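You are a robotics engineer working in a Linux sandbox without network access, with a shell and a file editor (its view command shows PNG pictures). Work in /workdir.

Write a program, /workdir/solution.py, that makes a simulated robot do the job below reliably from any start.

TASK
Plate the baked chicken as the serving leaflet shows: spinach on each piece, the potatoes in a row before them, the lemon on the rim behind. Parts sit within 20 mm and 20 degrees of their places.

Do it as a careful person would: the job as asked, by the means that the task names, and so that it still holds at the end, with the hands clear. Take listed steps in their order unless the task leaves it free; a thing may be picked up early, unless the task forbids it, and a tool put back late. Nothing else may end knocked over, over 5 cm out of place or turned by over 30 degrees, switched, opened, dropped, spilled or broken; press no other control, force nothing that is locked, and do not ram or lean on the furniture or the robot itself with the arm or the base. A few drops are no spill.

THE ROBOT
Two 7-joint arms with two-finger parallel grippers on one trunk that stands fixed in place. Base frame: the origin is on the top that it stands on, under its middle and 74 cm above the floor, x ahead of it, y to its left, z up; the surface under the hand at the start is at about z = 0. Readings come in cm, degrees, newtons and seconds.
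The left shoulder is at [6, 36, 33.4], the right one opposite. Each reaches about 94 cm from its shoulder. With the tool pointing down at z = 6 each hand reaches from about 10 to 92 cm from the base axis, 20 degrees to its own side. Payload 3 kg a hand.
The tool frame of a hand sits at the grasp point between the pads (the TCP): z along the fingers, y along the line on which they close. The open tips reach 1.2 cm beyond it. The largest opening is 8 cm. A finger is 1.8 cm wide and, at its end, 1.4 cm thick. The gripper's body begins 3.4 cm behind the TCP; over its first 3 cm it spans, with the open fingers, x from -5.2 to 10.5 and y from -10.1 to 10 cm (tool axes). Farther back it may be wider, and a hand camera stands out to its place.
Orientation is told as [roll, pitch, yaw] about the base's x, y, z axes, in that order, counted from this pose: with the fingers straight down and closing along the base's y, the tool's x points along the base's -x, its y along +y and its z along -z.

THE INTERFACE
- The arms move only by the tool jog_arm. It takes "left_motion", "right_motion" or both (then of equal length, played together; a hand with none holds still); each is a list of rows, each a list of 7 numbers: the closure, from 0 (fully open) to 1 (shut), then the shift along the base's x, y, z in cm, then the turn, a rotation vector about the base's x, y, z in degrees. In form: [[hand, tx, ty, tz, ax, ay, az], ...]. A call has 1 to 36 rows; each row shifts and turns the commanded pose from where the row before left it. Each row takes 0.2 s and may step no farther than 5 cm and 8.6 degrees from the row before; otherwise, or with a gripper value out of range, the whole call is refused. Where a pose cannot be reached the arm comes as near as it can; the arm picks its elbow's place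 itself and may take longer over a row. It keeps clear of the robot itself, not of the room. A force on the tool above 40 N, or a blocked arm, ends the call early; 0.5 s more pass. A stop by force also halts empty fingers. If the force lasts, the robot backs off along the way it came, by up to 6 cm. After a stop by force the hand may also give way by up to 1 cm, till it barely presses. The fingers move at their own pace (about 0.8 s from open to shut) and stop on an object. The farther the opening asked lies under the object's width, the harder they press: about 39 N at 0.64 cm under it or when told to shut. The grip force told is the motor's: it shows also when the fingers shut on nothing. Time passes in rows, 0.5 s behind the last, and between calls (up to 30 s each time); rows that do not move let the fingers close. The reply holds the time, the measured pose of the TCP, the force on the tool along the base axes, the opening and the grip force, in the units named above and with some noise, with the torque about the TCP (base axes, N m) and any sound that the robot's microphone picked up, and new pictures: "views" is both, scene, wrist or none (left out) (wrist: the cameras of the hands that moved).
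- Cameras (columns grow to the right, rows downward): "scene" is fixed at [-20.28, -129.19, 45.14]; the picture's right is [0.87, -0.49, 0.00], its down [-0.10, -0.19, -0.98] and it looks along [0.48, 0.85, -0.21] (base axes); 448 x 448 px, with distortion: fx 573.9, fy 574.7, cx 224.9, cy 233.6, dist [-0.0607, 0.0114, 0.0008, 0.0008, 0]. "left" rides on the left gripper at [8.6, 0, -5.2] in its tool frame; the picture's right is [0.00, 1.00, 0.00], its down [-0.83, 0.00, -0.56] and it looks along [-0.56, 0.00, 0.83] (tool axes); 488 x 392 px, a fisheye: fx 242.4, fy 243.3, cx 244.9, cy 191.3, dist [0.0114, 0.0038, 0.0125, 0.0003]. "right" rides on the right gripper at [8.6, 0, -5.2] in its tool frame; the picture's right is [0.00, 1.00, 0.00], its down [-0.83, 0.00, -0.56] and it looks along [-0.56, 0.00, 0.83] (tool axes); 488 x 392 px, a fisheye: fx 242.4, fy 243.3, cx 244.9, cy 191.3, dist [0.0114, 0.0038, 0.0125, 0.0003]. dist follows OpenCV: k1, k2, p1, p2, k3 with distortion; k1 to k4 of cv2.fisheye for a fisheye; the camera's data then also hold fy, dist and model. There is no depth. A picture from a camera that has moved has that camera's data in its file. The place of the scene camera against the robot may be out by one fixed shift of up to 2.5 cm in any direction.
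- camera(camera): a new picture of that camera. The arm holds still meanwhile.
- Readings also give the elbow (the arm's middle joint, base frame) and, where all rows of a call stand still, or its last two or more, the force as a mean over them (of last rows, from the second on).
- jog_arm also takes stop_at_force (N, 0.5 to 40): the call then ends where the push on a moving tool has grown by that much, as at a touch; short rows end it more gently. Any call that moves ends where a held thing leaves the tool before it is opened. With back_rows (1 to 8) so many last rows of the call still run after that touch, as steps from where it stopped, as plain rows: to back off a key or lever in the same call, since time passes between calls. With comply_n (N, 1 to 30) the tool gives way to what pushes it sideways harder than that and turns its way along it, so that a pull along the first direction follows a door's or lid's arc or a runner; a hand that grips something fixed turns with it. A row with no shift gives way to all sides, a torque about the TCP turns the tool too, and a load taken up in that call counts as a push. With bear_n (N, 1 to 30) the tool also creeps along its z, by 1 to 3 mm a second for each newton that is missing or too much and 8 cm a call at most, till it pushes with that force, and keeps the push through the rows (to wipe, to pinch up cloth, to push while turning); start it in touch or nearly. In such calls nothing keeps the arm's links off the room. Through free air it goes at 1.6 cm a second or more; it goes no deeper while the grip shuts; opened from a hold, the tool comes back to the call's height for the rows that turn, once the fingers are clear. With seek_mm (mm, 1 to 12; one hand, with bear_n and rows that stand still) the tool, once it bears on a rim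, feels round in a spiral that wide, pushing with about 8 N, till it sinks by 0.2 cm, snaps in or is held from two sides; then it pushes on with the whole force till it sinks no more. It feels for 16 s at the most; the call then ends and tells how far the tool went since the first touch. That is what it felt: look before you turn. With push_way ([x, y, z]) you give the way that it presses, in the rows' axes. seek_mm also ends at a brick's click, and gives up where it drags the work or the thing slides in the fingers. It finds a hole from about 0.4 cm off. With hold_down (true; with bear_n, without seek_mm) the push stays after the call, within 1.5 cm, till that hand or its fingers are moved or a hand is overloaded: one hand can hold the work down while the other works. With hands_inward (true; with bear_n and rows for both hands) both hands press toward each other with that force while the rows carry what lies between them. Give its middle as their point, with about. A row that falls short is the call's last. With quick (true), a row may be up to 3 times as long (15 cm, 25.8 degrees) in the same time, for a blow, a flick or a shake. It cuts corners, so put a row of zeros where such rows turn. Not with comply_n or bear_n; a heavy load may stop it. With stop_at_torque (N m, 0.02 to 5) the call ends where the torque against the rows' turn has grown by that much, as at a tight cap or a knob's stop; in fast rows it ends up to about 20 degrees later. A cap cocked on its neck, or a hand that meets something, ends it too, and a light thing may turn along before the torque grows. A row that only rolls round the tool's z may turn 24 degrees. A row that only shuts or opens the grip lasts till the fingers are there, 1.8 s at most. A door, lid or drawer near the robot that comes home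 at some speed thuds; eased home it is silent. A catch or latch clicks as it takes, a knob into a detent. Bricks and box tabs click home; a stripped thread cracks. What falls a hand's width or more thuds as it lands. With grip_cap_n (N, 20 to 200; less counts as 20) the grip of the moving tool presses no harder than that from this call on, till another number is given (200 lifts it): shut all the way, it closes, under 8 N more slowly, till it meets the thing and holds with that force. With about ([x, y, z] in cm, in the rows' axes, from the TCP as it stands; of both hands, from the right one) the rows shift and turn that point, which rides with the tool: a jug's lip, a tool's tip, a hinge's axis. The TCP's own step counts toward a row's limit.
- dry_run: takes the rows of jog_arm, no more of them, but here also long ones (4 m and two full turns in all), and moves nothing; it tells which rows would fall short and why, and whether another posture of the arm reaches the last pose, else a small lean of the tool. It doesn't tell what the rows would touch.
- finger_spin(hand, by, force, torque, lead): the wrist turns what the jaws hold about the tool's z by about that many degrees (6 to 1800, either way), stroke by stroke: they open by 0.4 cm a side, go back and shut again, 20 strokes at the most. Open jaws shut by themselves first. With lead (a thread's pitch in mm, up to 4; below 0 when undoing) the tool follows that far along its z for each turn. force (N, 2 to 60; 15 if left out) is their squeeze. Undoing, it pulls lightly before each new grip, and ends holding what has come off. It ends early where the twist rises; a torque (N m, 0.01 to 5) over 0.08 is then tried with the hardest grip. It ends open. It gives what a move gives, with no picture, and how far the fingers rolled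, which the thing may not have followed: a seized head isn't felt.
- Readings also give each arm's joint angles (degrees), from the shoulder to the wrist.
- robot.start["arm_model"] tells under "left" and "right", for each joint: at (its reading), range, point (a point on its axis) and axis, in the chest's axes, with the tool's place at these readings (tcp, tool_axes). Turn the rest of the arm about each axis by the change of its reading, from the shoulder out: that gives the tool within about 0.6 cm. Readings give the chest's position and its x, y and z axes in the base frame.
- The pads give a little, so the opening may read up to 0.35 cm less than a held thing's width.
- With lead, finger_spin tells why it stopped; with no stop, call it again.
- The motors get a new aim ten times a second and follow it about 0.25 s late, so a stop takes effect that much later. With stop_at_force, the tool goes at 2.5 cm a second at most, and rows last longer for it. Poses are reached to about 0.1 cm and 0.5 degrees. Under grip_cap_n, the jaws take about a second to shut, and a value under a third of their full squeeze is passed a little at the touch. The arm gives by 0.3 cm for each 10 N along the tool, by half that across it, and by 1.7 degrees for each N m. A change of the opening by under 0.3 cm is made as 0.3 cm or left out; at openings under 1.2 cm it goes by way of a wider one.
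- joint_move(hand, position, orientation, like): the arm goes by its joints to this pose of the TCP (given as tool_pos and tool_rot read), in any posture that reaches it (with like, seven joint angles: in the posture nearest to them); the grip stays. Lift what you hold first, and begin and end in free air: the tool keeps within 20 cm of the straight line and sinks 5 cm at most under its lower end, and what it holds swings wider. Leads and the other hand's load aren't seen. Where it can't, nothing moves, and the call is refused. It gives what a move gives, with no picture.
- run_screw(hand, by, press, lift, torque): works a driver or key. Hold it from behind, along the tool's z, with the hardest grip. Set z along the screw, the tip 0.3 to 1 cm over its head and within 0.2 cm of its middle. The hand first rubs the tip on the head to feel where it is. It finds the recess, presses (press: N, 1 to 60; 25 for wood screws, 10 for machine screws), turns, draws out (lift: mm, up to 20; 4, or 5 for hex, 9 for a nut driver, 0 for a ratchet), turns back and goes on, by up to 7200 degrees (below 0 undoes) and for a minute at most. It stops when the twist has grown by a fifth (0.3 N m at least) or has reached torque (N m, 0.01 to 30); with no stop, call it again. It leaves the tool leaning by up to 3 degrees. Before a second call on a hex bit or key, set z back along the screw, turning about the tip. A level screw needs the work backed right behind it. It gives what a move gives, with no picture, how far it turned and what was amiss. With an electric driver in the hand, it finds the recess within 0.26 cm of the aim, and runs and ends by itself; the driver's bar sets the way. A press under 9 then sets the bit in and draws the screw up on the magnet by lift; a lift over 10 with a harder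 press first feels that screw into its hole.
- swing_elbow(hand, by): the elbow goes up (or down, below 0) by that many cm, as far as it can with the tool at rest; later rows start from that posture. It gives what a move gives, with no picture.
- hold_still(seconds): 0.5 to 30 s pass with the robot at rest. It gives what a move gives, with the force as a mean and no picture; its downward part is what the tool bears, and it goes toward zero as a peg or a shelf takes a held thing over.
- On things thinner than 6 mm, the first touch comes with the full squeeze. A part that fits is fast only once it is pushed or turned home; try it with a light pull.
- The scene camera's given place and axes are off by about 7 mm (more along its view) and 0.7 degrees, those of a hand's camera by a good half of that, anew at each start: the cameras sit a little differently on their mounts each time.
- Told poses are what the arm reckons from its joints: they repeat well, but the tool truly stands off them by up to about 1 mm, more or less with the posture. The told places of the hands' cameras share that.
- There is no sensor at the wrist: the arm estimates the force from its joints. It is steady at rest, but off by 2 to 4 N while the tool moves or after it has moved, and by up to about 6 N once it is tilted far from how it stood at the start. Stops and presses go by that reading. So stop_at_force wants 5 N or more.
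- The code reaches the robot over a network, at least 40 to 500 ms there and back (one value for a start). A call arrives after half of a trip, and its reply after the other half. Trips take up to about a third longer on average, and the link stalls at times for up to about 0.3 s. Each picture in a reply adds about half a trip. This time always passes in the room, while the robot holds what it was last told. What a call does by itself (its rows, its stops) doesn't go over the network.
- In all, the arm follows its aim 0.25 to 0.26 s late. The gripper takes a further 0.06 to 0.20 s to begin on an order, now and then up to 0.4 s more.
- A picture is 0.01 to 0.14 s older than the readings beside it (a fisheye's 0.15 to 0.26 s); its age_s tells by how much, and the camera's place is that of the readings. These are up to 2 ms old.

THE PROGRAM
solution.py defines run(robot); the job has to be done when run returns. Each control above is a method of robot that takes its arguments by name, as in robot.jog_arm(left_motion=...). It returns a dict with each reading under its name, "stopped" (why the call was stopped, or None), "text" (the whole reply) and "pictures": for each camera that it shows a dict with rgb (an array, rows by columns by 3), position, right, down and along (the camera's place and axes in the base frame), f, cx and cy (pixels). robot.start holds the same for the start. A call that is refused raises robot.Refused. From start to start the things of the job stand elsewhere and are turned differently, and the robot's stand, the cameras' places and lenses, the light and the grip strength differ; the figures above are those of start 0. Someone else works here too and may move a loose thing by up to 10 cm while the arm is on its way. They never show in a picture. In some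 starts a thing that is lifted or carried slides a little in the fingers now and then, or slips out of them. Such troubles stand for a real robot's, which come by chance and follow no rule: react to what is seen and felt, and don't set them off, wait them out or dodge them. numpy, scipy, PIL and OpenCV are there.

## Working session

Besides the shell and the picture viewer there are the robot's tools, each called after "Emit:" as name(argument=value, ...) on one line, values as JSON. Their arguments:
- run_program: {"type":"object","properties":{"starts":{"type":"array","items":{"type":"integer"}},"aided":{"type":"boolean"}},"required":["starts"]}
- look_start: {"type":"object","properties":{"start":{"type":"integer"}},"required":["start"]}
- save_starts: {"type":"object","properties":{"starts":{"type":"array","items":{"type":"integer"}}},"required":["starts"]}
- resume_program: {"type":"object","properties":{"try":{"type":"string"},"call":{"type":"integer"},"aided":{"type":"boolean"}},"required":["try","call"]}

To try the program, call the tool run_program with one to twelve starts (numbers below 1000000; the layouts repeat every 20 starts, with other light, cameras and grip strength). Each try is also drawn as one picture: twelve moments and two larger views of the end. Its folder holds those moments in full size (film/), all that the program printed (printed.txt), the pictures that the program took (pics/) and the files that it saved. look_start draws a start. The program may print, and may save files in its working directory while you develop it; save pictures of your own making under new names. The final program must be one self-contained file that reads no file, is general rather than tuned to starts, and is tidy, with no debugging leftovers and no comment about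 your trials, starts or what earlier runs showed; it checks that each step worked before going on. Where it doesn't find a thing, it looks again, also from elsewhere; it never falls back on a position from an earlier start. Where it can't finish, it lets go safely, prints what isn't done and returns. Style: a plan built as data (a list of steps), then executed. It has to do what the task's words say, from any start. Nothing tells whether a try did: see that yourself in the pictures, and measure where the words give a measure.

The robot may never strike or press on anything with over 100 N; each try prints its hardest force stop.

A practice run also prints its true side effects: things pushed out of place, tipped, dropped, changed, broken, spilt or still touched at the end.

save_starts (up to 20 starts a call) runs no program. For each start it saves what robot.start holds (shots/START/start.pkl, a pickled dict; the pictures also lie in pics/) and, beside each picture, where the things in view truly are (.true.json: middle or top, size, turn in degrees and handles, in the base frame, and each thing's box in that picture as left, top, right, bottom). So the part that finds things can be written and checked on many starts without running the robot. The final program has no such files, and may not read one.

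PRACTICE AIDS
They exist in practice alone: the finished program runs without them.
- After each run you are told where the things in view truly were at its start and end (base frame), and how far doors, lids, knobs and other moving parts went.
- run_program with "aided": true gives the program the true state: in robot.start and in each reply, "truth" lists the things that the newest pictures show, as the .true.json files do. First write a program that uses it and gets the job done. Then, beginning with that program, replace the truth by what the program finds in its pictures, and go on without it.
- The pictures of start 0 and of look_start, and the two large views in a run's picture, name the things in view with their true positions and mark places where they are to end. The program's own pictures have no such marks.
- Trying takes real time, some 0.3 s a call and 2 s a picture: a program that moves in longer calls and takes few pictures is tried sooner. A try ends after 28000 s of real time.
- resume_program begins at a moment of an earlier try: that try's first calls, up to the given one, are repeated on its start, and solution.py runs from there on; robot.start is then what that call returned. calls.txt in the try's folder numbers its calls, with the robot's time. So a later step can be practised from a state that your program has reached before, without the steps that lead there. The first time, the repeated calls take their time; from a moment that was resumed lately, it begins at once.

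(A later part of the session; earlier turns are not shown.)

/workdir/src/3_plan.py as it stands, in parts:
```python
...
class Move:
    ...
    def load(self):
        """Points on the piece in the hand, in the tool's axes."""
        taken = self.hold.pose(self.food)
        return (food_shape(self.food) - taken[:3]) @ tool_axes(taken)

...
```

```bash
cd /workdir && cat src/3_plan.py
```

```text
# ------------------------------------------------------------------ the hands' shape and reach

SHOULDERS = {'left': np.array([6.0, 36.0, 33.4]), 'right': np.array([6.0, -36.0, 33.4])}
SIDES = {'left': 1, 'right': -1}
OTHER = {'left': 'right', 'right': 'left'}
WIDE_OPEN, FINGERTIP = 8.0, 1.2
CAMERA = np.array([8.6, 0.0, -5.2])
FINGER = np.array([[x, share * thickness, z]
                   for z, thickness in ((FINGERTIP, 1.4), (0.3, 1.45), (-0.6, 1.5), (-1.4, 2.0), (-2.2, 2.6))
                   for x in (-0.9, 0, 0.9) for share in (0, 0.5, 1)])
KNUCKLE = np.array([*itertools.product((-1.2, 1.2), (0, 3.2), (-3.4,))])
PALM = np.array([*itertools.product((-2.2, 0, 2.2), np.linspace(-10.1, 10.1, 25), (-3.4,)),
                 *itertools.product((-2.8, 2.8), (-10.1, 10.1), (-6.5, -10)),
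                 *itertools.product((-5.3, -3.7), (-1.7, 0, 1.7), (-4.2, -8)),
                 *itertools.product((7.5, 9, 10.6), (-1.3, 0, 1.3), (-4.6, -7)),
                 *itertools.product((-7, 7), (-7, 7), (-24,))])


def tool_axes(pose):
    return Rotation.from_euler('xyz', pose[3:], degrees=True).as_matrix() * [-1, 1, -1]


def placed(points, pose):
    return points @ tool_axes(pose).T + pose[:3]


def hand_shape(opening):
    """Points on the fingers, the palm and the wrist, in the tool's axes."""
    finger = FINGER + [0, opening / 2, 0]
    return np.vstack([finger, finger * [1, -1, 1], PALM])


def withdrawn(pose, distance):
    """The pose drawn back along the fingers."""
    return np.r_[pose[:3] - distance * tool_axes(pose)[:, 2], pose[3:]]


def raised_to(pose, z):
    return withdrawn(pose, (z - pose[2]) / -tool_axes(pose)[2, 2])


def wrist_middle(hand, pose):
    """The yaw at which the last joint is in the middle of its range."""
    x, y, _ = withdrawn(pose, 20.7)[:3] - SHOULDERS[hand]
    return math.degrees(math.atan2(y, x)) - 45 * SIDES[hand]


def unwound(hand, pose):
    """The pose with its yaw counted as the last joint turns."""
    middle = wrist_middle(hand, pose)
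    return np.r_[pose[:5], middle + wrapped(pose[5] - middle)]


def in_reach(hand, pose):
    """Whether the arm gets there with its elbow up and away from the other arm."""
    axis = tool_axes(pose)[:, 2]
    to_shoulder = SHOULDERS[hand] - (pose[:3] - 20.7 * axis)
    along = to_shoulder @ axis
    span = math.hypot(along, length(to_shoulder - along * axis) - 8.8)
    return (21.4 < span < 70 and abs(pose[5] - wrist_middle(hand, pose)) < 152
            and length(pose[:2] - SHOULDERS[OTHER[hand]][:2]) > 27)


def hands_near(xy):
    return sorted(SHOULDERS, key=lambda hand: length(xy - SHOULDERS[hand][:2]))


def between(poses, step, turn):
    """The poses after the first, with more in between so that no step is longer than given."""
    filled = []
    for a, b in zip(poses, poses[1:]):
        count = max(1, math.ceil(length(b[:3] - a[:3]) / step), math.ceil(np.abs(b[3:] - a[3:]).sum() / turn))
        filled += [a + (b - a) * k / count for k in range(1, count + 1)]
    return filled


# ------------------------------------------------------------------ planning moves

HOVER = 6.0         # how far a hand stays back before it goes in
RELEASE_GAP = 0.35  # how far each finger stands off a piece that it has let go
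SPARES = (0.7, 0.45, 0.25)  # how far each finger may stand off a piece on the way in
LEAST_ROOM, FAIR_ROOM, AMPLE_ROOM = 0.18, 0.35, 0.6
PITCHES = (0, 10, 20, 28, 36, -10, -20)
NUDGES = ((0, 0.5), (0, -0.5), (-0.5, 0), (0.5, 0), (-0.4, 0.4), (-0.4, -0.4))  # for a place that is tight


@dataclass(frozen=True)
class Hold:
    """How a hand meets a piece: 'pinch' grips it, 'cage' pushes it about between loose
    fingers, 'press' drags it under the shut fingertips."""
    hand: str
    way: str
    turn: float
    pitch: float
    shift: float
    height: float
    opening: float = 0.0

    def pose(self, food):
        yaw = food.yaw + self.turn
        xy = food.xy + turned([self.shift, 0], yaw)
        if self.way == 'cage':
            xy = xy + turned([0, 0.25], food.yaw)
        roll = food.slope * math.cos(math.radians(self.turn)) if food.kind is LEMON else 0.0
        xy = xy + turned([0, -self.height * math.sin(math.radians(roll))], yaw)
        return unwound(self.hand, np.r_[xy, food.z + self.height, roll, self.pitch, yaw])

    def width(self, kind):
        """The width of a piece between the pads; a potato is wider across its corners."""
        return kind.grip_width + 0.2 * (kind is POTATO) * math.sin(math.radians(2 * self.turn)) ** 2

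    def release(self, kind):
        return 0.0 if self.way == 'press' else 2 * (kind.half[1] + RELEASE_GAP)


@dataclass(frozen=True)
class Move:
    """Take a piece to a goal: through the air, or along its floor by way of some stations."""
    food: Food
    goal: Food
    hold: Hold
    stations: tuple = ()

    def load(self):
        """Points on the piece in the hand, in the tool's axes."""
        taken = self.hold.pose(self.food)
        return (food_shape(self.food) - taken[:3]) @ tool_axes(taken)

    def slide_route(self):
        start = self.hold.pose(self.food)
        return [np.r_[self.hold.pose(station)[:2], start[2:5], start[5] + station.yaw - self.food.yaw]
                for station in (self.food, *self.stations, self.goal)]


class Planner:
    """Chooses holds and routes that keep the hand clear of everything in the scene."""

    def __init__(self, scene):
        self.scene = scene

    def free(self, hand, pose, shape, margin, skip=None):
        points = placed(shape, pose)
        return (in_reach(hand, pose) and self.scene.headroom(points) > margin
                and self.scene.room(points, skip) > margin)

    def route(self, hand, start, goal, shape, margin=1.0, skip=None):
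        """Poses that lead to the goal: straight, or turning at a place with room for that."""
        z = max(start[2], goal[2])
        ways = [[goal]]
        for rise, (x, y) in itertools.product((0, 6), ((35, 18), (36, 36), (28, 0))):
            hub = [x, y * SIDES[hand], z + rise]
            ways.append([np.r_[hub, start[3:]], np.r_[hub, goal[3:]], goal])
        for way in ways:
            if all(self.free(hand, pose, shape, margin, skip) for pose in between([start] + way, 1.5, 12)):
                return way
        return None

    def carry_route(self, move, start):
        """The lowest way for a held piece from the start pose to a little over its goal."""
        end = move.hold.pose(move.goal)
        taken = move.hold.pose(move.food)
        shape = np.vstack([hand_shape(move.food.kind.grip_width), move.load()])
        for z in max(start[2], end[2] + 1.5, taken[2] + 1.5) + np.arange(0, 7.5, 0.75):
            up = raised_to(start, z)
            way = self.route(move.hold.hand, up, raised_to(end, z), shape, 0.7, move.food)
            if way:
                return [up] + way
        return None

    def room_to_enter(self, hold, food, opening, skip):
        """The least room that the hand has on its way in to a piece; below zero if it can't."""
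        pose = hold.pose(food)
        if not (in_reach(hold.hand, pose) and in_reach(hold.hand, withdrawn(pose, HOVER))):
            return -1.0
        shape = hand_shape(opening)
        points = np.vstack([placed(shape, withdrawn(pose, back)) for back in (0, 1.2, 3)])
        on_floor = food.kind is LEMON and hold.way == 'pinch'
        if self.scene.headroom(points) < (-0.15 if on_floor else 0.1):
            return -1.0
        return self.scene.room(points, skip)

    def holds(self, hand, food, way, pitch, askew=False):
        """The holds at this pitch with room for the fingers, as (cost, room, hold), the best first."""
        kind, found = food.kind, []
        if way == 'press' and any(other.rides_on(food) for other in self.scene.foods):
            return []
        turns = range(0, 360, 30 if way == 'press' else 15 if askew and kind is POTATO else min(kind.repeat, 180))
        heights = {'pinch': kind.grip_heights, 'cage': (2.1, 2.35), 'press': (kind.height + FINGERTIP,)}[way]
        for turn, shift, height in itertools.product(turns, kind.grip_shifts, heights):
            hold = Hold(hand, way, turn, pitch, shift, height)
            best = LEAST_ROOM
            for spare in SPARES:
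                if spare <= best:
                    break
                opening = 0.0 if way == 'press' else 2 * (kind.half[1] + spare)
                room = min(self.room_to_enter(hold, food, opening, food), spare)
                if room > best:
                    best, hold = room, replace(hold, opening=opening)
                if room < -0.5:
                    break
            if best > LEAST_ROOM:
                cost = (4 * (SPARES[0] - best) + 1.5 * abs(shift) + 0.3 * heights.index(height)
                        + 0.003 * abs(hold.pose(food)[5]) + 10 * (hold.width(kind) - kind.grip_width))
                found.append((cost, best, hold))
        return sorted(found, key=lambda item: item[0])

    def landings(self, food, holds, places):
        """Moves with these holds to these places that leave room to let go, the best first."""
        options = []
        for place in places:
            if self.scene.room(food_shape(place, 0.2), food) < -0.1:
                continue
            for (cost, _, hold), turn, drop in itertools.product(holds, range(0, 360, max(food.kind.repeat, 45)), (0, 0.3)):
                goal = replace(place, yaw=place.yaw + turn, z=place.z + drop)
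                room = self.room_to_enter(hold, goal, hold.release(food.kind), food)
                swing = abs(hold.pose(goal)[5] - hold.pose(food)[5])
                if room > 0.0:
                    options.append((cost + 3 * max(SPARES[0] - room, 0) + 0.004 * swing + drop, Move(food, goal, hold)))
        return [move for _, move in sorted(options, key=lambda item: item[0])]

    def carries(self, hand, food, place, least_room):
        """Moves that take a piece through the air to a place, the best first."""
        if min(self.scene.room(food_shape(food, lift), food) for lift in (1, 2, 3)) < -0.35:
            return
        nudged = [self.scene.resting(food.kind, place.xy + turned(nudge, self.scene.plate.yaw), place.yaw)
                  for nudge in NUDGES if food.kind is not SPINACH]
        for pitch in (0,) if food.kind is LEMON else PITCHES:
            holds = [item for item in self.holds(hand, food, 'pinch', pitch, least_room <= LEAST_ROOM)[:12]
                     if item[1] > least_room]
            for move in (self.landings(food, holds, [place]) or self.landings(food, holds, nudged))[:3]:
                if self.carry_route(move, move.hold.pose(food)):
                    yield move

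    def sliding_holds(self, hand, food, ways):
        return [hold for way in ways for pitch in PITCHES for _, _, hold in self.holds(hand, food, way, pitch)[:4]]

    def slides(self, hand, food, place, ways, least_room):
        """Moves that slide a piece along its floor to where it can be carried from."""
        holds = self.sliding_holds(hand, food, ways)
        for distance in (2.0, 3.0, 4.5, 6.5, 9.0, 12.0) if holds else ():
            for *stations, goal in self.tracks(food, distance, 'cage' in ways):
                move = next(filter(self.hand_follows, (Move(food, goal, hold, tuple(stations)) for hold in holds)), None)
                if move and self.can_carry_from(move, place, least_room):
                    yield move

    def drags(self, hand, food, place):
        """Moves that drag a piece on the plate straight to its place, or a part of the way."""
        if self.scene.on_plate(food) and not self.scene.under(food) and not self.scene.under(place):
            turn = np.clip(wrapped(place.yaw - food.yaw, food.kind.repeat), -60, 60)
            holds = self.sliding_holds(hand, food, ('press',))
            for share in (1.0, 0.0):
                goal = replace(place, yaw=food.yaw + share * turn)
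                if (share or length(goal.xy - food.xy) > 1.0) and self.piece_passes([food, goal]):
                    yield from itertools.islice(filter(self.hand_follows, (Move(food, goal, hold, (food,)) for hold in holds)), 2)

    def tracks(self, food, distance, caged):
        """Free tracks of this length, the best first. A caged wedge goes only sideways, but it
        can be turned before and after."""
        found = []
        for first, way, last in (itertools.product((0, 40, -40), (90, -90, 70, -70, 110, -110), (0, 40, -40, 80, -80))
                                 if caged else itertools.product((0,), range(0, 360, 30), (0,))):
            start = replace(food, yaw=food.yaw + first)
            moved = self.scene.resting(food.kind, start.world(turned([distance, 0], way)), start.yaw)
            goal = replace(moved, yaw=moved.yaw + last)
            room = self.scene.room(food_shape(goal), food)
            stays_on_plate = max(length(piece.xy - self.scene.plate.xy) for piece in (food, goal)) < PLATE_RADIUS - 2
            if (room > 0.8 and abs(goal.z - food.z) < (1.4 if stays_on_plate else 0.2)
                    and self.piece_passes([food, start, moved, goal])):
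                found.append(((2 * abs(first) + abs(last)) / 40 - room + abs(goal.z - food.z), [start, moved, goal]))
        return [track for _, track in sorted(found, key=lambda item: item[0])]

    def piece_passes(self, track):
        """Whether a piece gets along a track without coming any tighter against something."""
        food = track[0]
        tight = min(self.scene.room(food_shape(food), food), 0.15) - 0.15
        return all(self.scene.room(food_shape(replace(a, xy=a.xy + t * (b.xy - a.xy), yaw=a.yaw + t * (b.yaw - a.yaw))),
                                   food) > tight for a, b in zip(track, track[1:]) for t in (0.2, 0.4, 0.6, 0.8, 1))

    def hand_follows(self, move):
        if move.hold.way != 'press' and abs(move.goal.z - move.food.z) > 0.2:
            return False
        shape = hand_shape(move.hold.release(move.food.kind))
        return all(self.free(move.hold.hand, pose, shape, 0.08, move.food)
                   for pose in between(move.slide_route(), 1.0, 15))

    def can_carry_from(self, slide, place, least_room):
        """Whether the piece, once slid, can be carried to its place with room to spare."""
        foods = self.scene.foods
        self.scene.exchange(slide.food, slide.goal)
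        carry = next(self.carries(slide.hold.hand, slide.goal, place, least_room), None)
        self.scene.foods = foods
        return carry is not None

    def moves(self, pieces, place):
        """All ways of getting one of these pieces to a place, or ready to go there, the best first."""
        pieces = sorted(pieces, key=lambda food: length(food.xy - SHOULDERS[hands_near(food.xy)[0]][:2]))
        usual = ('cage',) if place.kind is LEMON else ('pinch', 'press')
        for rank in (0, 1):
            jobs = [(hands_near(food.xy)[rank], food, place) for food in pieces]
            for job in jobs:
                yield from self.carries(*job, FAIR_ROOM)
            for job in jobs:
                yield from self.drags(*job)
            for job in reversed(jobs):
                yield from self.slides(*job, usual, AMPLE_ROOM)
            for job in jobs:
                yield from self.carries(*job, LEAST_ROOM)
            for job in reversed(jobs):
                yield from self.slides(*job, ('press',), FAIR_ROOM)

    def clearances(self, pieces, place):
        """Moves that take a neighbour of these pieces, or of their place, out of the way."""
        def nearness(other):
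            return min(other.outside(other.kind, food_shape(food)).min() for food in (*pieces, place))

        neighbours = [other for other in self.scene.foods if other not in pieces and not place.rides_on(other)]
        for other in sorted(neighbours, key=nearness):
            if nearness(other) < 2.0:
                for spot in self.open_spots(other)[:3]:
                    yield from itertools.islice(self.moves([other], spot), 2)

    def open_spots(self, food):
        """Places on the floor of the pan or the tray with room all round for a piece, the nearest first."""
        spots = [self.scene.resting(food.kind, spot.world([x, y]), food.yaw)
                 for spot in self.scene.vessels.values() for x in (-5, 0, 5) for y in (-3, 0, 3)]
        return sorted((spot for spot in spots if self.scene.room(food_shape(spot), food) > 2.2),
                      key=lambda spot: length(spot.xy - food.xy))

    def viewpoints(self, hand, xy, height, yaw):
        """Poses with the camera over a point, or as near to that as there is room for."""
        for back, rise, pitch in itertools.product((0, 2, 4, 7, 10), (0, 5), (20, 30)):
            pose = np.array([0.0, 0.0, 0.0, 0.0, pitch, yaw])
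            pose[:3] = np.r_[xy, height + rise] - [back, 0, 0] - tool_axes(pose) @ CAMERA
            pose = unwound(hand, pose)
            if self.free(hand, pose, hand_shape(WIDE_OPEN), 1.5):
                yield pose
```

```bash
cd /workdir && cat dev/debug.py dev/build.py dev/lg.sh dev/stage.py dev/h.py dev/pst.py dev/exp_jump.py; ls runs | tail -30
```

```text
import pickle as _pk, time as _tm, sys as _sys, traceback as _tb
_SHOTS=[]; _LOG=[]
def LOG(*a): _LOG.append(' '.join(str(x) for x in a))
def KEEP(job,hand,reply):
    f=_sys._getframe(2); tag=f.f_code.co_name
    while tag in('picture_over','look','<listcomp>'): f=f.f_back; tag=f.f_code.co_name
    c=job.cameras[hand]; sc=job.scene
    _SHOTS.append(dict(tag=tag,hand=hand,pic=reply['pictures'][hand],truth=reply.get('truth'),pose=job.hands.pose(hand),opening=job.hands.opening(hand),cam=(c.mount,c.gains),log=len(_LOG),
        load=job.in_hand and job.in_hand.load(),dishes={d.name:(s.xy,s.yaw) for d,s in sc.dishes.items()},leaflet=sc.leaflet and (sc.leaflet.xy,sc.leaflet.yaw),foods=[(f.kind.name,f.xy,f.yaw) for f in sc.foods]))
    _LOG.append('  [%d %s %s t=%s] %s'%(len(_SHOTS)-1,tag,hand[0],job.hands.readings.get('time'),[round(q) for q in job.hands.readings[hand+'_joint angles']]))
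def SEEN(job): LOG('    ',' '.join('%s %.1f,%.1f/%d'%(f.kind.name[0],*f.xy,wrapped(f.yaw,f.kind.repeat)) for f in job.scene.foods),[d.name for d in job.scene.missing()] or '')
def GUARD(job):
    w=job.work
    def work():
        try: (globals().get('STAGE') or (lambda j,w:w()))(job,w)
        except (CannotGoOn,job.robot.Refused): raise
        except Exception: print(_tb.format_exc()[-900:])
    job.work=work
def FINISH(job):
    _pk.dump(_SHOTS,open('shots.pkl','wb')); open('log.txt','w').write('\n'.join(_LOG)+'\n')
    o=[]
    for st in PLAN:
        f=job.scene.plate and job.scene.served(st,3,181)
        if f: o.append('%s%.1f/%d'%(st.kind.name[0],length(job.scene.plate.local(f.xy)-st.place),wrapped(f.yaw-job.scene.plate.yaw-st.turn,f.kind.repeat)))
    print(' '.join(o),'| pics',len(_SHOTS),'cpu %.0f'%_tm.process_time(),{k:sum(l.startswith(k) for l in _LOG) for k in ('stop','jump','lost','gone','no','miss','dry','back','untwist','cal') if any(l.startswith(k) for l in _LOG)})
import sys,re
mode=sys.argv[1]
R=lambda p:open('/workdir/'+p).read()
vis=R('dev/2_aided.py') if mode=='aided' else R('src/2_vision.py')
s=R('src/1_model.py')+vis+R('src/3_plan.py')+R('src/4_job.py')
if mode=='final':
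    s=''.join(l for l in s.splitlines(True) if not l.rstrip().endswith('#D'))
else: s+=R('dev/debug.py')
open('/workdir/solution.py','w').write(s); compile(s,'solution.py','exec'); print(len(s.splitlines()),'lines')
cut -c1-175 runs/$1/log.txt | grep -v "^     " | grep -v "calibrate\|^seen\|^fmax\|^cal \|^under \[" | sed 's/ t=[0-9.]*//; s/stop stopped in row [0-9]* ([a-z]* hand): /STOP /; s/  */ /g' | awk '/^ \[/{sub(/ [a-z_]* [lr]\] \[.*/,"]"); printf "%s",$0; next}/^(pinch|put|lost|gone|press|back|noplan|jump)/{printf " | %s",$0; next}{print ""; printf "%s",$0}'; echo
# helpers for resumed experiments: rebuild a Job from a logged shot
def restore_src(run,i):
    import pickle,numpy as np
    S=pickle.load(open('/workdir/runs/%s/shots.pkl'%run,'rb')); s=S[i]
    cams={h:[q for q in S[:i+1] if q['hand']==h][-1]['cam'] for h in ('left','right')}
    cams={h:tuple(tuple(map(float,v)) for v in c) for h,c in cams.items()}
    fm=[float(l.split()[1]) for l in open('/workdir/runs/%s/log.txt'%run) if l.startswith('fmax')]
    f=lambda v:(list(map(float,v[0])),float(v[1]))
    return '''
def restored(robot):
    job=Job(robot); sc=job.scene
    job.cameras={h:Camera(*c) for h,c in %r.items()}
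    job.hands.strength=dict(zip(('left','right'),%r))
    D=%r
    sc.dishes={d:Spot(np.array(D[d.name][0]),D[d.name][1]) for d in (PLATE,PAN,TRAY)}
    L=%r; sc.leaflet=Spot(np.array(L[0]),L[1])
    K={k.name:k for k in KINDS}
    for k,xy,yaw in %r: sc.foods.append(sc.resting(K[k],xy,yaw))
    job.active=%r; job.hands.asked[job.active]=%r
    job.laid={st for st in PLAN if sc.served(st,*PLACED)}
    return job
'''%(cams,fm,{k:f(v) for k,v in s['dishes'].items()},f(s['leaflet']),[(k,list(map(float,xy)),float(y)) for k,xy,y in sorted(s['foods'],key=lambda q:q[0])],s['hand'],float(s['opening']))
def call_of(run,i):
    return [int(l.split()[0]) for l in open('/workdir/runs/%s/calls.txt'%run) if l.split()[-1]=='camera'][i]
def make(run,i,code):
    import subprocess; subprocess.run(['python3','/workdir/dev/build.py','dev'],capture_output=True)
    open('/workdir/solution.py','a').write(restore_src(run,i)+code); print('resume',run,call_of(run,i))
import sys,time; sys.path.insert(0,'/workdir/dev')
from data import *
for f in ('1_model','2_vision','3_plan'): exec(compile(open('/workdir/src/%s.py'%f).read(),f,'exec'))
np.set_printoptions(precision=2,suppress=True,linewidth=170)
def T(s,n): return [t for t in s['truth'] if n in t['name'] and t['centre'][2]>-5]
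def spot(t,add=90): return Spot(np.array(t['centre'][:2],float),t['yaw']+add)
def fingers(s):
    f=np.vstack([FINGER,[[x,y,-3.4] for x in (-1.2,1.2) for y in (0,3.2)]])+[0,s['opening']/2,0]
    return [placed(f*[1,k,1],s['pose']) for k in (1,-1)]
def pic(s,cam=Camera()): return Picture(s['pic'],cam,fingers(s))
CAMS=pickle.load(open('/workdir/dev/cams.pkl','rb'))
def cpic(n,s): return pic(s,Camera(*map(tuple,CAMS[n,s['hand']])))
def show(im): return np.uint8(np.clip(np.nan_to_num(im)*255,0,255))
def truescene(s,S):
    sc=Scene()
    for nm in ('plate','pan','tray','leaflet'):
        t=[t for q in [s]+S for t in T(q,nm)][0]
        if nm=='plate': sc.dishes[PLATE]=spot(t)
        elif nm=='leaflet': sp=spot(t); sc.leaflet=Spot(sp.world([-9.65,0]),sp.yaw)
        else: sc.dishes[PAN if nm=='pan' else TRAY]=spot(t)
    sc.foods=[sc.resting(CHICKEN,t['centre'][:2],t['yaw']) for t in T(s,'chicken')]
    return sc
import glob,re,numpy as np,sys
R={}
for d in sorted(glob.glob('runs/*/log.txt')):
    if int(d[5:8])<int(sys.argv[1]): continue
    L=open(d).read().splitlines(); fm=[float(l.split()[1]) for l in L if l.startswith('fmax')]
    if len(fm)<2: continue
    for l in L:
        m=re.match(r'^(.*?) (left|right) pinch +(slide )?\[(.*?)\]',l)
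        if m: hand=m[2]; pitch=float(m[4].split()[4])
        m=re.match(r'pinch (\w+) ([\d.]+) ([\d.]+)/([\d.]+)',l)
        if m: R.setdefault(m[1],[]).append((fm[hand=='right'],float(m[2]),float(m[3]),float(m[4]),pitch))
for k,v in R.items():
    v=np.array(v); print(k,len(v))
    for lo,hi in ((0,20),(20,25),(25,30),(30,50)):
        w=v[(v[:,0]>=lo)&(v[:,0]<hi)]
        if len(w): print('  Fmax',lo,hi,'gap',' '.join('%d'%round(100*x) for x in sorted(w[:,2]-w[:,1])),'| F %.1f..%.1f'%(w[:,3].min(),w[:,3].max()))
import sys; sys.path.insert(0,'/workdir/dev')
from stage import make
make(sys.argv[1],int(sys.argv[2]),'''
def run(robot):
    job=restored(robot); H=job.hands; sc=job.scene; kind=%s; h='right' if kind is POTATO else 'left'
    f=sorted([f for f in sc.foods if f.kind is kind],key=lambda f:-f.xy[0])[0]
    c=[q for p in PITCHES for q in job.planner.holds(h,f,'pinch',p)]
    m=job.reach_for(Move(f,f,c[0][2])); res={}; W=kind.grip_width
    def rd():
        g=H.opening(h)-H.asked[h]
        return ('J' if H.squeeze(h)>.62 and g<.15 else '%%d'%%round(100*g))+'S'*bool(H.readings['stopped'])
    %s
    for k,v in res.items(): print(k,' '.join(v))
    job.let_go(h,W+1)
'''%(sys.argv[3],sys.argv[4].replace('\n','\n    ')))
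029_start63
029_start64
029_start65
029_start66
029_start67
030_start62
031_start62
032_start62
032_start63
032_start68
032_start69
032_start70
032_start71
033_start69
034_start69
035_start69
036_start69
037_start69
038_start69
039_start69
040_start72
040_start73
040_start74
040_start75
040_start76
040_start77
040_start78
040_start79
041_start76
042_start76
```

```bash
cd /workdir; bash dev/lg.sh 040_start76; python3 dev/pst.py 28
```

```text
 [0] [1] [12] [13] [14]
right chicken left pinch [ 32.2 25.7 2.9 0. 10. -10. ] [ 37.8 -11.8 3.1 0. 10. 1. ] 6.0 [15] | pinch chicken 4.19 4.34/10.0 0.32 [16] | put 4.34/0.32 [17] [18]
left chicken left pinch [32.2 17.3 2.6 0. 0. 7. ] [37.7 -4.9 2.8 0. 0. 1. ] 6.0 [19] | pinch chicken 4.19 4.34/12.0 0.39 [20] | put 4.34/0.39 [21] [22]
right spinach left pinch [ 40.3 27.3 2. 0. 0. -60. ] [ 37.7 -11.9 5.2 0. 0. -59. ] 5.0 [23] | pinch spinach 3.09 3.29/15.6 0.50 [24] | put 3.29/0.51 [25] [26]
left spinach left pinch [44.8 18.2 2. 0. 0. 0. ] [37.8 -4.9 5.2 0. 0. 1. ] 5.0 [27] | pinch spinach 3.09 3.31/14.0 0.45 [28] | put 3.31/0.44 [29] [30]
left potato right pinch [ 30. -31.7 2.7 0. 20. 5. ] [ 30.9 -4.5 3.2 0. 20. 181. ] 4.6 [31] | gone [32] [33]
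left potato right pinch [ 32.7 -38.6 2.7 0. 10. -50. ] [30.9 -4.5 2.9 0. 10. 1. ] 4.6 [34] | pinch potato 2.75 2.88/7.2 0.23 [35] | put 2.88/0.23 [36] [37]
right potato right pinch [ 29.4 -34.7 2.7 0. 20. 5. ] [ 31.2 -12.4 3.2 0. 20. 1. ] 4.6 [38] | pinch potato 2.75 2.90/9.7 0.31 [39] | put 2.90/0.30 [40] [41]
middle potato right pinch [ 37. -32. 2.7 0. 0. 85. ] [29.9 -8.5 2.9 0. 0. 91. ] 4.6 [42]
STOP the held thing left the tool; the comma [ 37. -32.2 2.8 -0.1 0.3 85.1] | pinch potato 2.75 2.32/20.8 0.67 | lost 2.72 0.0 [43] [44] [45]
middle potato right pinch [ 37.3 -32. 2.7 0. 0. 90. ] [29.9 -8.5 2.9 0. 0. 91. ] 4.6 [46] | pinch potato 2.75 2.81/0.1 0.00 | pinch potato 2.45 2.50/4.4 0.14 [47] | put 2.50/0.13 [48] [49]
lemon right cage slide [ 46.6 -35.5 2.8 0. 0. -57. ] [ 44.7 -36. 2.8 0. 0. -57. ] 3.8 [50] [51] [52]
lemon right pinch [ 44.9 -36.4 1.6 -0. 0. 120. ] [45.4 -8.3 3.5 -6.4 0. 91. ] 3.3 [53]
STOP the force on the tool changed by as muc [ 4.50e+01 -3.66e+01 1.60e+00 -1.00e-01 -1.00e-01 1.17e+02] | pinch lemon 2.03 2.20/10.4 0.33 [54] | put 2.20/0.36 [55] [56]
untwist [23.0, -50.1, -29.6, 129.9, -22.1, 95.4, 0.4]
chicken 53
  Fmax 0 20 gap -6 -6 -5 -5 13 15 16 18 18 18 22 22 | F 0.0..6.2
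  Fmax 20 25 gap 12 12 12 15 15 15 15 15 15 15 15 16 16 17 17 17 21 | F 6.2..10.2
  Fmax 25 30 gap 14 15 15 15 15 16 17 17 17 18 19 20 20 20 22 | F 5.9..11.1
  Fmax 30 50 gap -6 -5 -4 15 15 15 17 22 24 | F 0.0..12.0
spinach 51
  Fmax 0 20 gap 18 20 20 20 20 23 23 25 | F 5.3..7.1
  Fmax 20 25 gap -4 4 4 14 14 14 15 15 16 16 16 16 17 17 19 19 19 19 20 22 22 24 | F 0.0..10.4
  Fmax 25 30 gap 16 16 16 18 18 18 18 18 19 19 21 21 21 23 | F 6.5..12.2
  Fmax 30 50 gap 18 20 20 20 22 22 22 | F 7.0..15.6
potato 66
  Fmax 0 20 gap 11 14 14 14 14 17 17 19 19 | F 3.9..6.0
  Fmax 20 25 gap 13 13 13 13 13 13 14 14 14 14 14 14 16 16 16 16 16 17 18 18 18 18 18 19 20 | F 4.2..9.1
  Fmax 25 30 gap 12 13 13 13 13 13 15 15 15 16 16 16 16 16 17 17 18 19 19 19 19 | F 4.7..10.4
  Fmax 30 50 gap -43 5 6 13 15 19 20 21 22 22 22 | F 0.1..20.8
lemon 24
  Fmax 0 20 gap 16 18 18 19 | F 4.1..6.1
  Fmax 20 25 gap 13 13 15 16 17 17 18 19 | F 5.2..8.7
  Fmax 25 30 gap 15 15 16 17 17 17 17 18 | F 6.4..11.6
  Fmax 30 50 gap 7 17 21 22 | F 4.5..11.1
```

```bash
cd /workdir && bash dev/lg.sh 040_start72; ls runs/040_start72; cat runs/040_start72/printed.txt
```

```text
 [0] [1] [12] [13] [14]
right chicken left pinch [32.2 32.3 2.6 0. 10. 10. ] [37.1 2.9 3.1 0. 10. -0. ] 6.0 [15] | pinch chicken 4.20 4.14/0.0 0.00 | pinch chicken 3.90 3.85/0.1 0.00 | pinch chicken 3.60 3.56/0.1 0.00 [16] [17] [18]
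right chicken left pinch [32.2 40.7 2.6 0. 10. -7. ] [37.1 2.9 3.1 0. 10. -0. ] 6.0 [19] | pinch chicken 4.20 4.37/9.4 0.31 [20] | put 4.37/0.31 [21] [22]
left chicken left pinch [37.1 32.1 2.6 0. 0. 3. ] [37.1 9.8 2.8 0. 0. -0. ] 6.0 [23] | pinch chicken 4.20 4.35/8.1 0.27 [24] | put 4.35/0.29 [25] [26]
right spinach left pinch [ 43.7 29.3 2. 0. 0. -75. ] [ 37.1 2.9 5.2 0. 0. -75. ] 5.0 [27] | pinch spinach 3.10 3.28/9.1 0.30 [28] | put 3.28/0.31 [29] [30] [31] [32] [33] [34] [35] [36] [37] [38] [39] [40] [41] [42] [43] [44] [45]
left potato right pinch [ 32.6 -21.3 2.7 0. 0. 35. ] [30.4 10.2 2.9 0. 0. 0. ] 4.6 [46] | pinch potato 2.73 2.93/10.5 0.31 [47] | put 2.93/0.28 [48] [49]
right potato right pinch [ 30.7 -14.1 2.7 0. 0. -5. ] [30.3 2.3 2.9 0. 0. 0. ] 4.6 [50] | pinch potato 2.73 2.95/8.5 0.25 [51] | put 2.95/0.23 [52] [53]
middle potato right pinch [ 39.1 -13.4 2.7 0. 0. 85. ] [29. 6.2 2.9 0. 0. 90. ] 4.6 [54] | pinch potato 2.73 2.94/8.1 0.24 [55] | put 2.94/0.26 [56] [57]
lemon right cage slide [ 44.5 -24.2 2.8 -0. 0. -54. ] [ 44.4 -22.3 2.8 -0. 0. -14. ] 3.8 [58] [59] [60]
lemon right pinch [ 44.5 -22.2 1.6 -0. 0. -29. ] [44.6 6.2 3.2 -6.4 0. 90. ] 3.8 [61]
STOP the force on the tool changed by as muc [ 44.5 -22.2 1.7 0. 0. -29. ] | pinch lemon 2.01 2.23/11.1 0.33 [62] | put 2.21/0.30 [63] [64] [65] [66] [67] [68] [69] [70] [71] [72] [73] [74] [75] [76] [77] [78] [79] [80] [81] [82] [83] [84] [85] [86] [87] [88] [89]
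untwist [21.2, -48.7, -28.7, 129.7, -21.5, 95.1, -0.7] [90] [91] [92] [93] [94] [95]
left spinach left pinch slide [45.9 49.1 1.6 0. 0. 90. ] [45.9 51.1 1.6 0. 0. 90. ] 5.0 [96] | gone [97] [98]
left spinach left pinch slide [45.9 49.1 1.6 0. 0. 90. ] [45.9 51.1 1.6 0. 0. 90. ] 5.0 [99] | gone [100] [101]
left spinach left pinch slide [45.9 49.1 1.6 0. 0. 90. ] [45.9 51.1 1.6 0. 0. 90. ] 5.0 [102] | gone [103] [104]
left spinach left pinch slide [45.9 49.1 1.6 0. 0. 90. ] [45.9 51.1 1.6 0. 0. 90. ] 5.0 [105] | gone [106] [107]
left spinach left pinch slide [45.9 49.1 1.6 0. 0. 90. ] [45.9 51.1 1.6 0. 0. 90. ] 5.0 [108] | gone [109] [110]
left spinach left pinch slide [45.9 49. 1.6 0. 0. 90. ] [45.9 51. 1.6 0. 0. 90. ] 4.5 [111] | gone [112] [113]
left spinach left pinch slide [45.9 49.1 1.6 0. 0. 90. ] [45.9 51.1 1.6 0. 0. 90. ] 5.0 [114] | gone [115] [116]
untwist [40.2, -58.4, -36.5, 128.4, -31.3, 102.1, 11.7]
calls.txt
film
film.png
log.txt
pics
printed.txt
shots.pkl
solution.py
Not done: left spinach
c0.4/3 c0.4/3 s0.1/0 p0.3/5 p0.1/0 p0.1/0 l0.5/0 | pics 117 cpu 84 {'stop': 1, 'gone': 7, 'untwist': 2, 'cal': 2}
```

```bash
cd /workdir && sed -n '/\[23 /,/\[46 /p' runs/040_start72/log.txt | cut -c1-200; sed -n '/\[88 /,/\[99 /p' runs/040_start72/log.txt | cut -c1-200; python3 - <<'E'
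import pickle,cv2,numpy as np
S=pickle.load(open('runs/040_start72/shots.pkl','rb'))
ims=[S[i]['pic']['rgb'][:335] for i in (13,14,26,94,95,96)]
cv2.imwrite('dev/v.png',np.vstack([np.hstack(ims[:3]),np.hstack(ims[3:])])[...,::-1])
E
```

```text
  [23 reach_for l t=186.4] [-4, -2, 12, 171, 3, 11, 8]
seen [-0.1 -0.1] -3
pinch chicken 4.20 4.35/8.1 0.27
  [24 goal_as_seen l t=202.9] [18, 16, 18, 153, -22, 13, 56]
put 4.35/0.29
  [25 inspect_plate l t=215.9] [6, 8, 28, 133, 9, 57, 28]
     p 30.7,-14.1/0 p 39.1,-13.5/0 p 32.6,-21.3/40 l 44.7,-24.2/126 s 43.7,29.1/0 c 37.1,2.9/3 c 37.3,9.7/3 
  [26 serve l t=221.1] [-7, 11, 15, 133, 0, 56, 9]
     p 30.7,-14.1/0 p 39.1,-13.5/0 p 32.6,-21.3/40 l 44.7,-24.2/126 c 37.1,2.9/3 c 37.3,9.7/3 s 43.7,29.3/0 
right spinach left pinch  [ 43.7  29.3   2.    0.    0.  -75. ] [ 37.1   2.9   5.2   0.    0.  -75. ] 5.0
  [27 reach_for l t=228.0] [-13, 7, 20, 158, -11, 15, -57]
seen [ 0.1 -0.4] 0
pinch spinach 3.10 3.28/9.1 0.30
  [28 goal_as_seen l t=244.6] [19, 19, 24, 144, -23, 20, -12]
under [-0.1  0.2] 1.28 0.68
put 3.28/0.31
  [29 inspect_plate l t=258.9] [15, 11, 22, 129, 10, 57, 32]
     p 30.7,-14.1/0 p 39.1,-13.5/0 p 32.6,-21.3/40 l 44.7,-24.2/126 c 37.3,9.7/0 c 37.1,3.0/3 s 37.0,3.5/0 
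  [30 search l t=263.0] [14, 5, 22, 133, 12, 58, 30]
     p 30.7,-14.1/0 p 39.1,-13.5/0 p 32.6,-21.3/40 l 44.7,-24.2/126 c 37.3,9.7/3 c 37.1,3.0/3 s 37.0,3.5/0 
  [31 search l t=268.6] [-4, -5, 4, 145, 0, 60, -1]
     p 30.7,-14.1/0 p 39.1,-13.5/0 p 32.6,-21.3/40 l 44.7,-24.2/126 c 37.3,9.7/3 c 37.1,3.0/3 s 37.0,3.5/0 
  [32 search r t=277.9] [17, 0, 5, 139, 9, 60, 17]
     c 37.3,9.7/3 c 37.1,3.0/3 s 37.0,3.5/0 p 30.7,-14.1/-10 p 32.6,-21.3/30 p 39.1,-13.5/-5 l 44.7,-24.1/126 
  [33 search l t=287.8] [4, -2, 25, 141, 12, 59, 21]
     p 30.7,-14.1/-10 p 32.6,-21.3/30 p 39.1,-13.5/-5 l 44.7,-24.1/126 c 37.3,9.7/3 c 37.1,3.0/6 s 37.0,3.5/0 
  [34 search r t=297.6] [20, -2, 9, 141, 11, 59, 22]
     c 37.3,9.7/3 c 37.1,3.0/6 s 37.0,3.5/0 p 30.7,-14.1/0 p 32.6,-21.3/40 p 39.1,-13.5/0 l 44.6,-24.1/126 
  [35 search l t=306.6] [-9, -6, -4, 145, -6, 60, -10]
     c 37.3,9.7/3 c 37.1,3.0/6 s 37.0,3.5/0 p 30.7,-14.1/0 p 32.6,-21.3/40 p 39.1,-13.5/0 l 44.6,-24.1/126 
  [36 search r t=314.6] [6, -6, -19, 145, -7, 60, -8]
     c 37.3,9.7/3 c 37.1,3.0/6 s 37.0,3.5/0 p 30.7,-14.1/0 p 32.6,-21.3/40 p 39.1,-13.5/0 l 44.6,-24.1/126 
  [37 search l t=323.6] [10, -25, 33, 161, 30, 60, 19]
     c 37.3,9.7/3 c 37.1,3.0/6 s 37.0,3.5/0 p 30.7,-14.1/0 p 32.6,-21.3/40 p 39.1,-13.5/0 l 44.6,-24.1/126 
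  [38 search r t=333.4] [24, -22, 18, 162, 23, 58, 24]
     c 37.3,9.7/3 c 37.1,3.0/6 s 37.0,3.5/0 p 39.1,-13.5/0 l 44.6,-24.1/126 p 30.7,-14.2/-5 p 32.6,-21.4/-45 
  [39 search l t=343.8] [5, 12, 19, 123, 5, 63, 22]
     p 39.1,-13.5/0 l 44.6,-24.1/126 p 30.7,-14.2/-5 p 32.6,-21.4/-45 c 37.3,9.7/3 c 37.2,3.0/6 s 37.0,3.4/0 
  [40 search r t=354.1] [18, 12, 6, 123, 7, 63, 20]
     c 37.3,9.7/3 c 37.2,3.0/6 s 37.0,3.4/0 p 39.1,-13.5/-5 p 32.6,-21.3/35 p 30.9,-14.1/-5 l 44.7,-24.1/126 
  [41 search l t=363.5] [-4, 5, 5, 132, -1, 62, 1]
     c 37.3,9.7/3 c 37.2,3.0/6 s 37.0,3.4/0 p 39.1,-13.5/-5 p 32.6,-21.3/35 p 30.9,-14.1/-5 l 44.7,-24.1/126 
  [42 search r t=372.3] [10, 5, -10, 132, 1, 63, -1]
     c 37.3,9.7/3 c 37.2,3.0/6 s 37.0,3.4/0 p 39.1,-13.5/-5 p 32.6,-21.3/35 p 30.9,-14.1/-5 l 44.8,-24.1/129 
  [43 search l t=380.7] [-15, -31, -6, 169, -11, 61, -12]
     c 37.3,9.7/3 c 37.2,3.0/6 s 37.0,3.4/0 p 39.1,-13.5/-5 p 32.6,-21.3/35 p 30.9,-14.1/-5 l 44.8,-24.1/129 
  [44 search r t=389.2] [0, -32, -22, 168, -20, 63, -5]
     c 37.3,9.7/3 c 37.2,3.0/6 s 37.0,3.4/0 p 39.1,-13.5/-5 p 32.6,-21.3/35 p 30.9,-14.1/-5 l 44.8,-24.1/129 
  [45 serve r t=394.8] [28, 4, -2, 144, 12, 51, 18]
     c 37.3,9.7/3 c 37.2,3.0/6 s 37.0,3.4/0 p 32.6,-21.3/35 p 30.7,-14.1/0 p 39.1,-13.5/-10 l 44.7,-24.1/129 
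left potato right pinch  [ 32.6 -21.3   2.7   0.    0.   35. ] [30.4 10.2  2.9  0.   0.   0. ] 4.6
  [46 reach_for r t=400.7] [30, -4, -1, 173, -1, 11, -6]
  [88 serve r t=770.8] [50, 23, 2, 116, 18, 56, 40]
     l 44.7,6.1/-90 c 37.2,9.5/0 c 37.0,2.8/3 s 37.1,3.3/0 p 30.3,2.4/5 p 29.1,6.3/-5 p 30.8,10.2/0 
  [89 search r t=775.0] [46, 17, 0, 116, 16, 62, 37]
     c 37.2,9.6/0 c 37.1,2.9/3 s 37.0,3.5/0 p 30.3,2.4/5 p 29.2,6.3/-5 p 30.8,10.2/5 l 44.7,6.1/-90 
untwist [21.2, -48.7, -28.7, 129.7, -21.5, 95.1, -0.7]
  [90 search l t=787.6] [-6, -5, 5, 145, 0, 60, 0]
     c 37.2,9.6/0 c 37.1,2.9/3 s 37.0,3.5/0 p 30.3,2.4/5 p 29.2,6.3/-5 p 30.8,10.2/5 l 44.7,6.1/-90 
  [91 search r t=796.9] [-12, 0, 34, 138, 8, 60, 17]
     c 37.2,9.6/0 c 37.1,2.9/3 s 37.0,3.5/0 p 30.3,2.4/5 p 29.2,6.3/-5 p 30.8,10.2/5 l 44.7,6.1/-90 
  [92 search l t=806.5] [3, -2, 26, 141, 12, 58, 22]
     c 37.3,9.7/3 c 37.1,3.0/6 s 37.1,3.5/0 p 30.8,10.2/0 p 30.4,2.5/10 p 29.2,6.4/-10 l 44.8,6.3/-87 
  [93 search r t=816.6] [-11, -2, 40, 141, 13, 58, 20]
     c 37.3,9.7/3 c 37.1,3.0/6 s 37.1,3.5/0 p 30.8,10.2/0 p 30.4,2.5/10 p 29.2,6.4/-10 l 44.8,6.3/-87 
  [94 search l t=825.1] [-10, -6, -3, 145, -6, 60, -10]
     c 37.3,9.7/3 c 37.1,3.0/6 s 37.1,3.5/0 p 30.8,10.2/0 p 30.4,2.5/10 p 29.2,6.4/-10 l 44.8,6.3/-87 s 45.9,48.6/0 
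  [95 serve l t=829.5] [-11, 15, -3, 126, -4, 58, -11]
     c 37.3,9.7/3 c 37.1,3.0/6 s 37.1,3.5/0 p 30.8,10.2/0 p 30.4,2.5/10 p 29.2,6.4/-10 l 44.8,6.3/-87 s 45.9,48.7/0 
left spinach left pinch slide [45.9 49.1  1.6  0.   0.  90. ] [45.9 51.1  1.6  0.   0.  90. ] 5.0
  [96 reach_for l t=838.1] [-2, 12, -14, 152, 10, 17, 65]
gone
  [97 perform l t=847.3] [-4, 11, -11, 125, -3, 64, -12]
     c 37.3,9.7/3 c 37.1,3.0/6 s 37.1,3.5/0 p 30.8,10.2/0 p 30.4,2.5/10 p 29.2,6.4/-10 l 44.8,6.3/-87 s 45.9,48.7/0 
  [98 serve l t=851.3] [-4, 16, -10, 127, -3, 58, -12]
     c 37.3,9.7/3 c 37.1,3.0/6 s 37.1,3.5/0 p 30.8,10.2/0 p 30.4,2.5/10 p 29.2,6.4/-10 l 44.8,6.3/-87 s 45.9,48.7/0 
left spinach left pinch slide [45.9 49.1  1.6  0.   0.  90. ] [45.9 51.1  1.6  0.   0.  90. ] 5.0
  [99 reach_for l t=859.9] [5, 12, -20, 152, 14, 17, 62]
```

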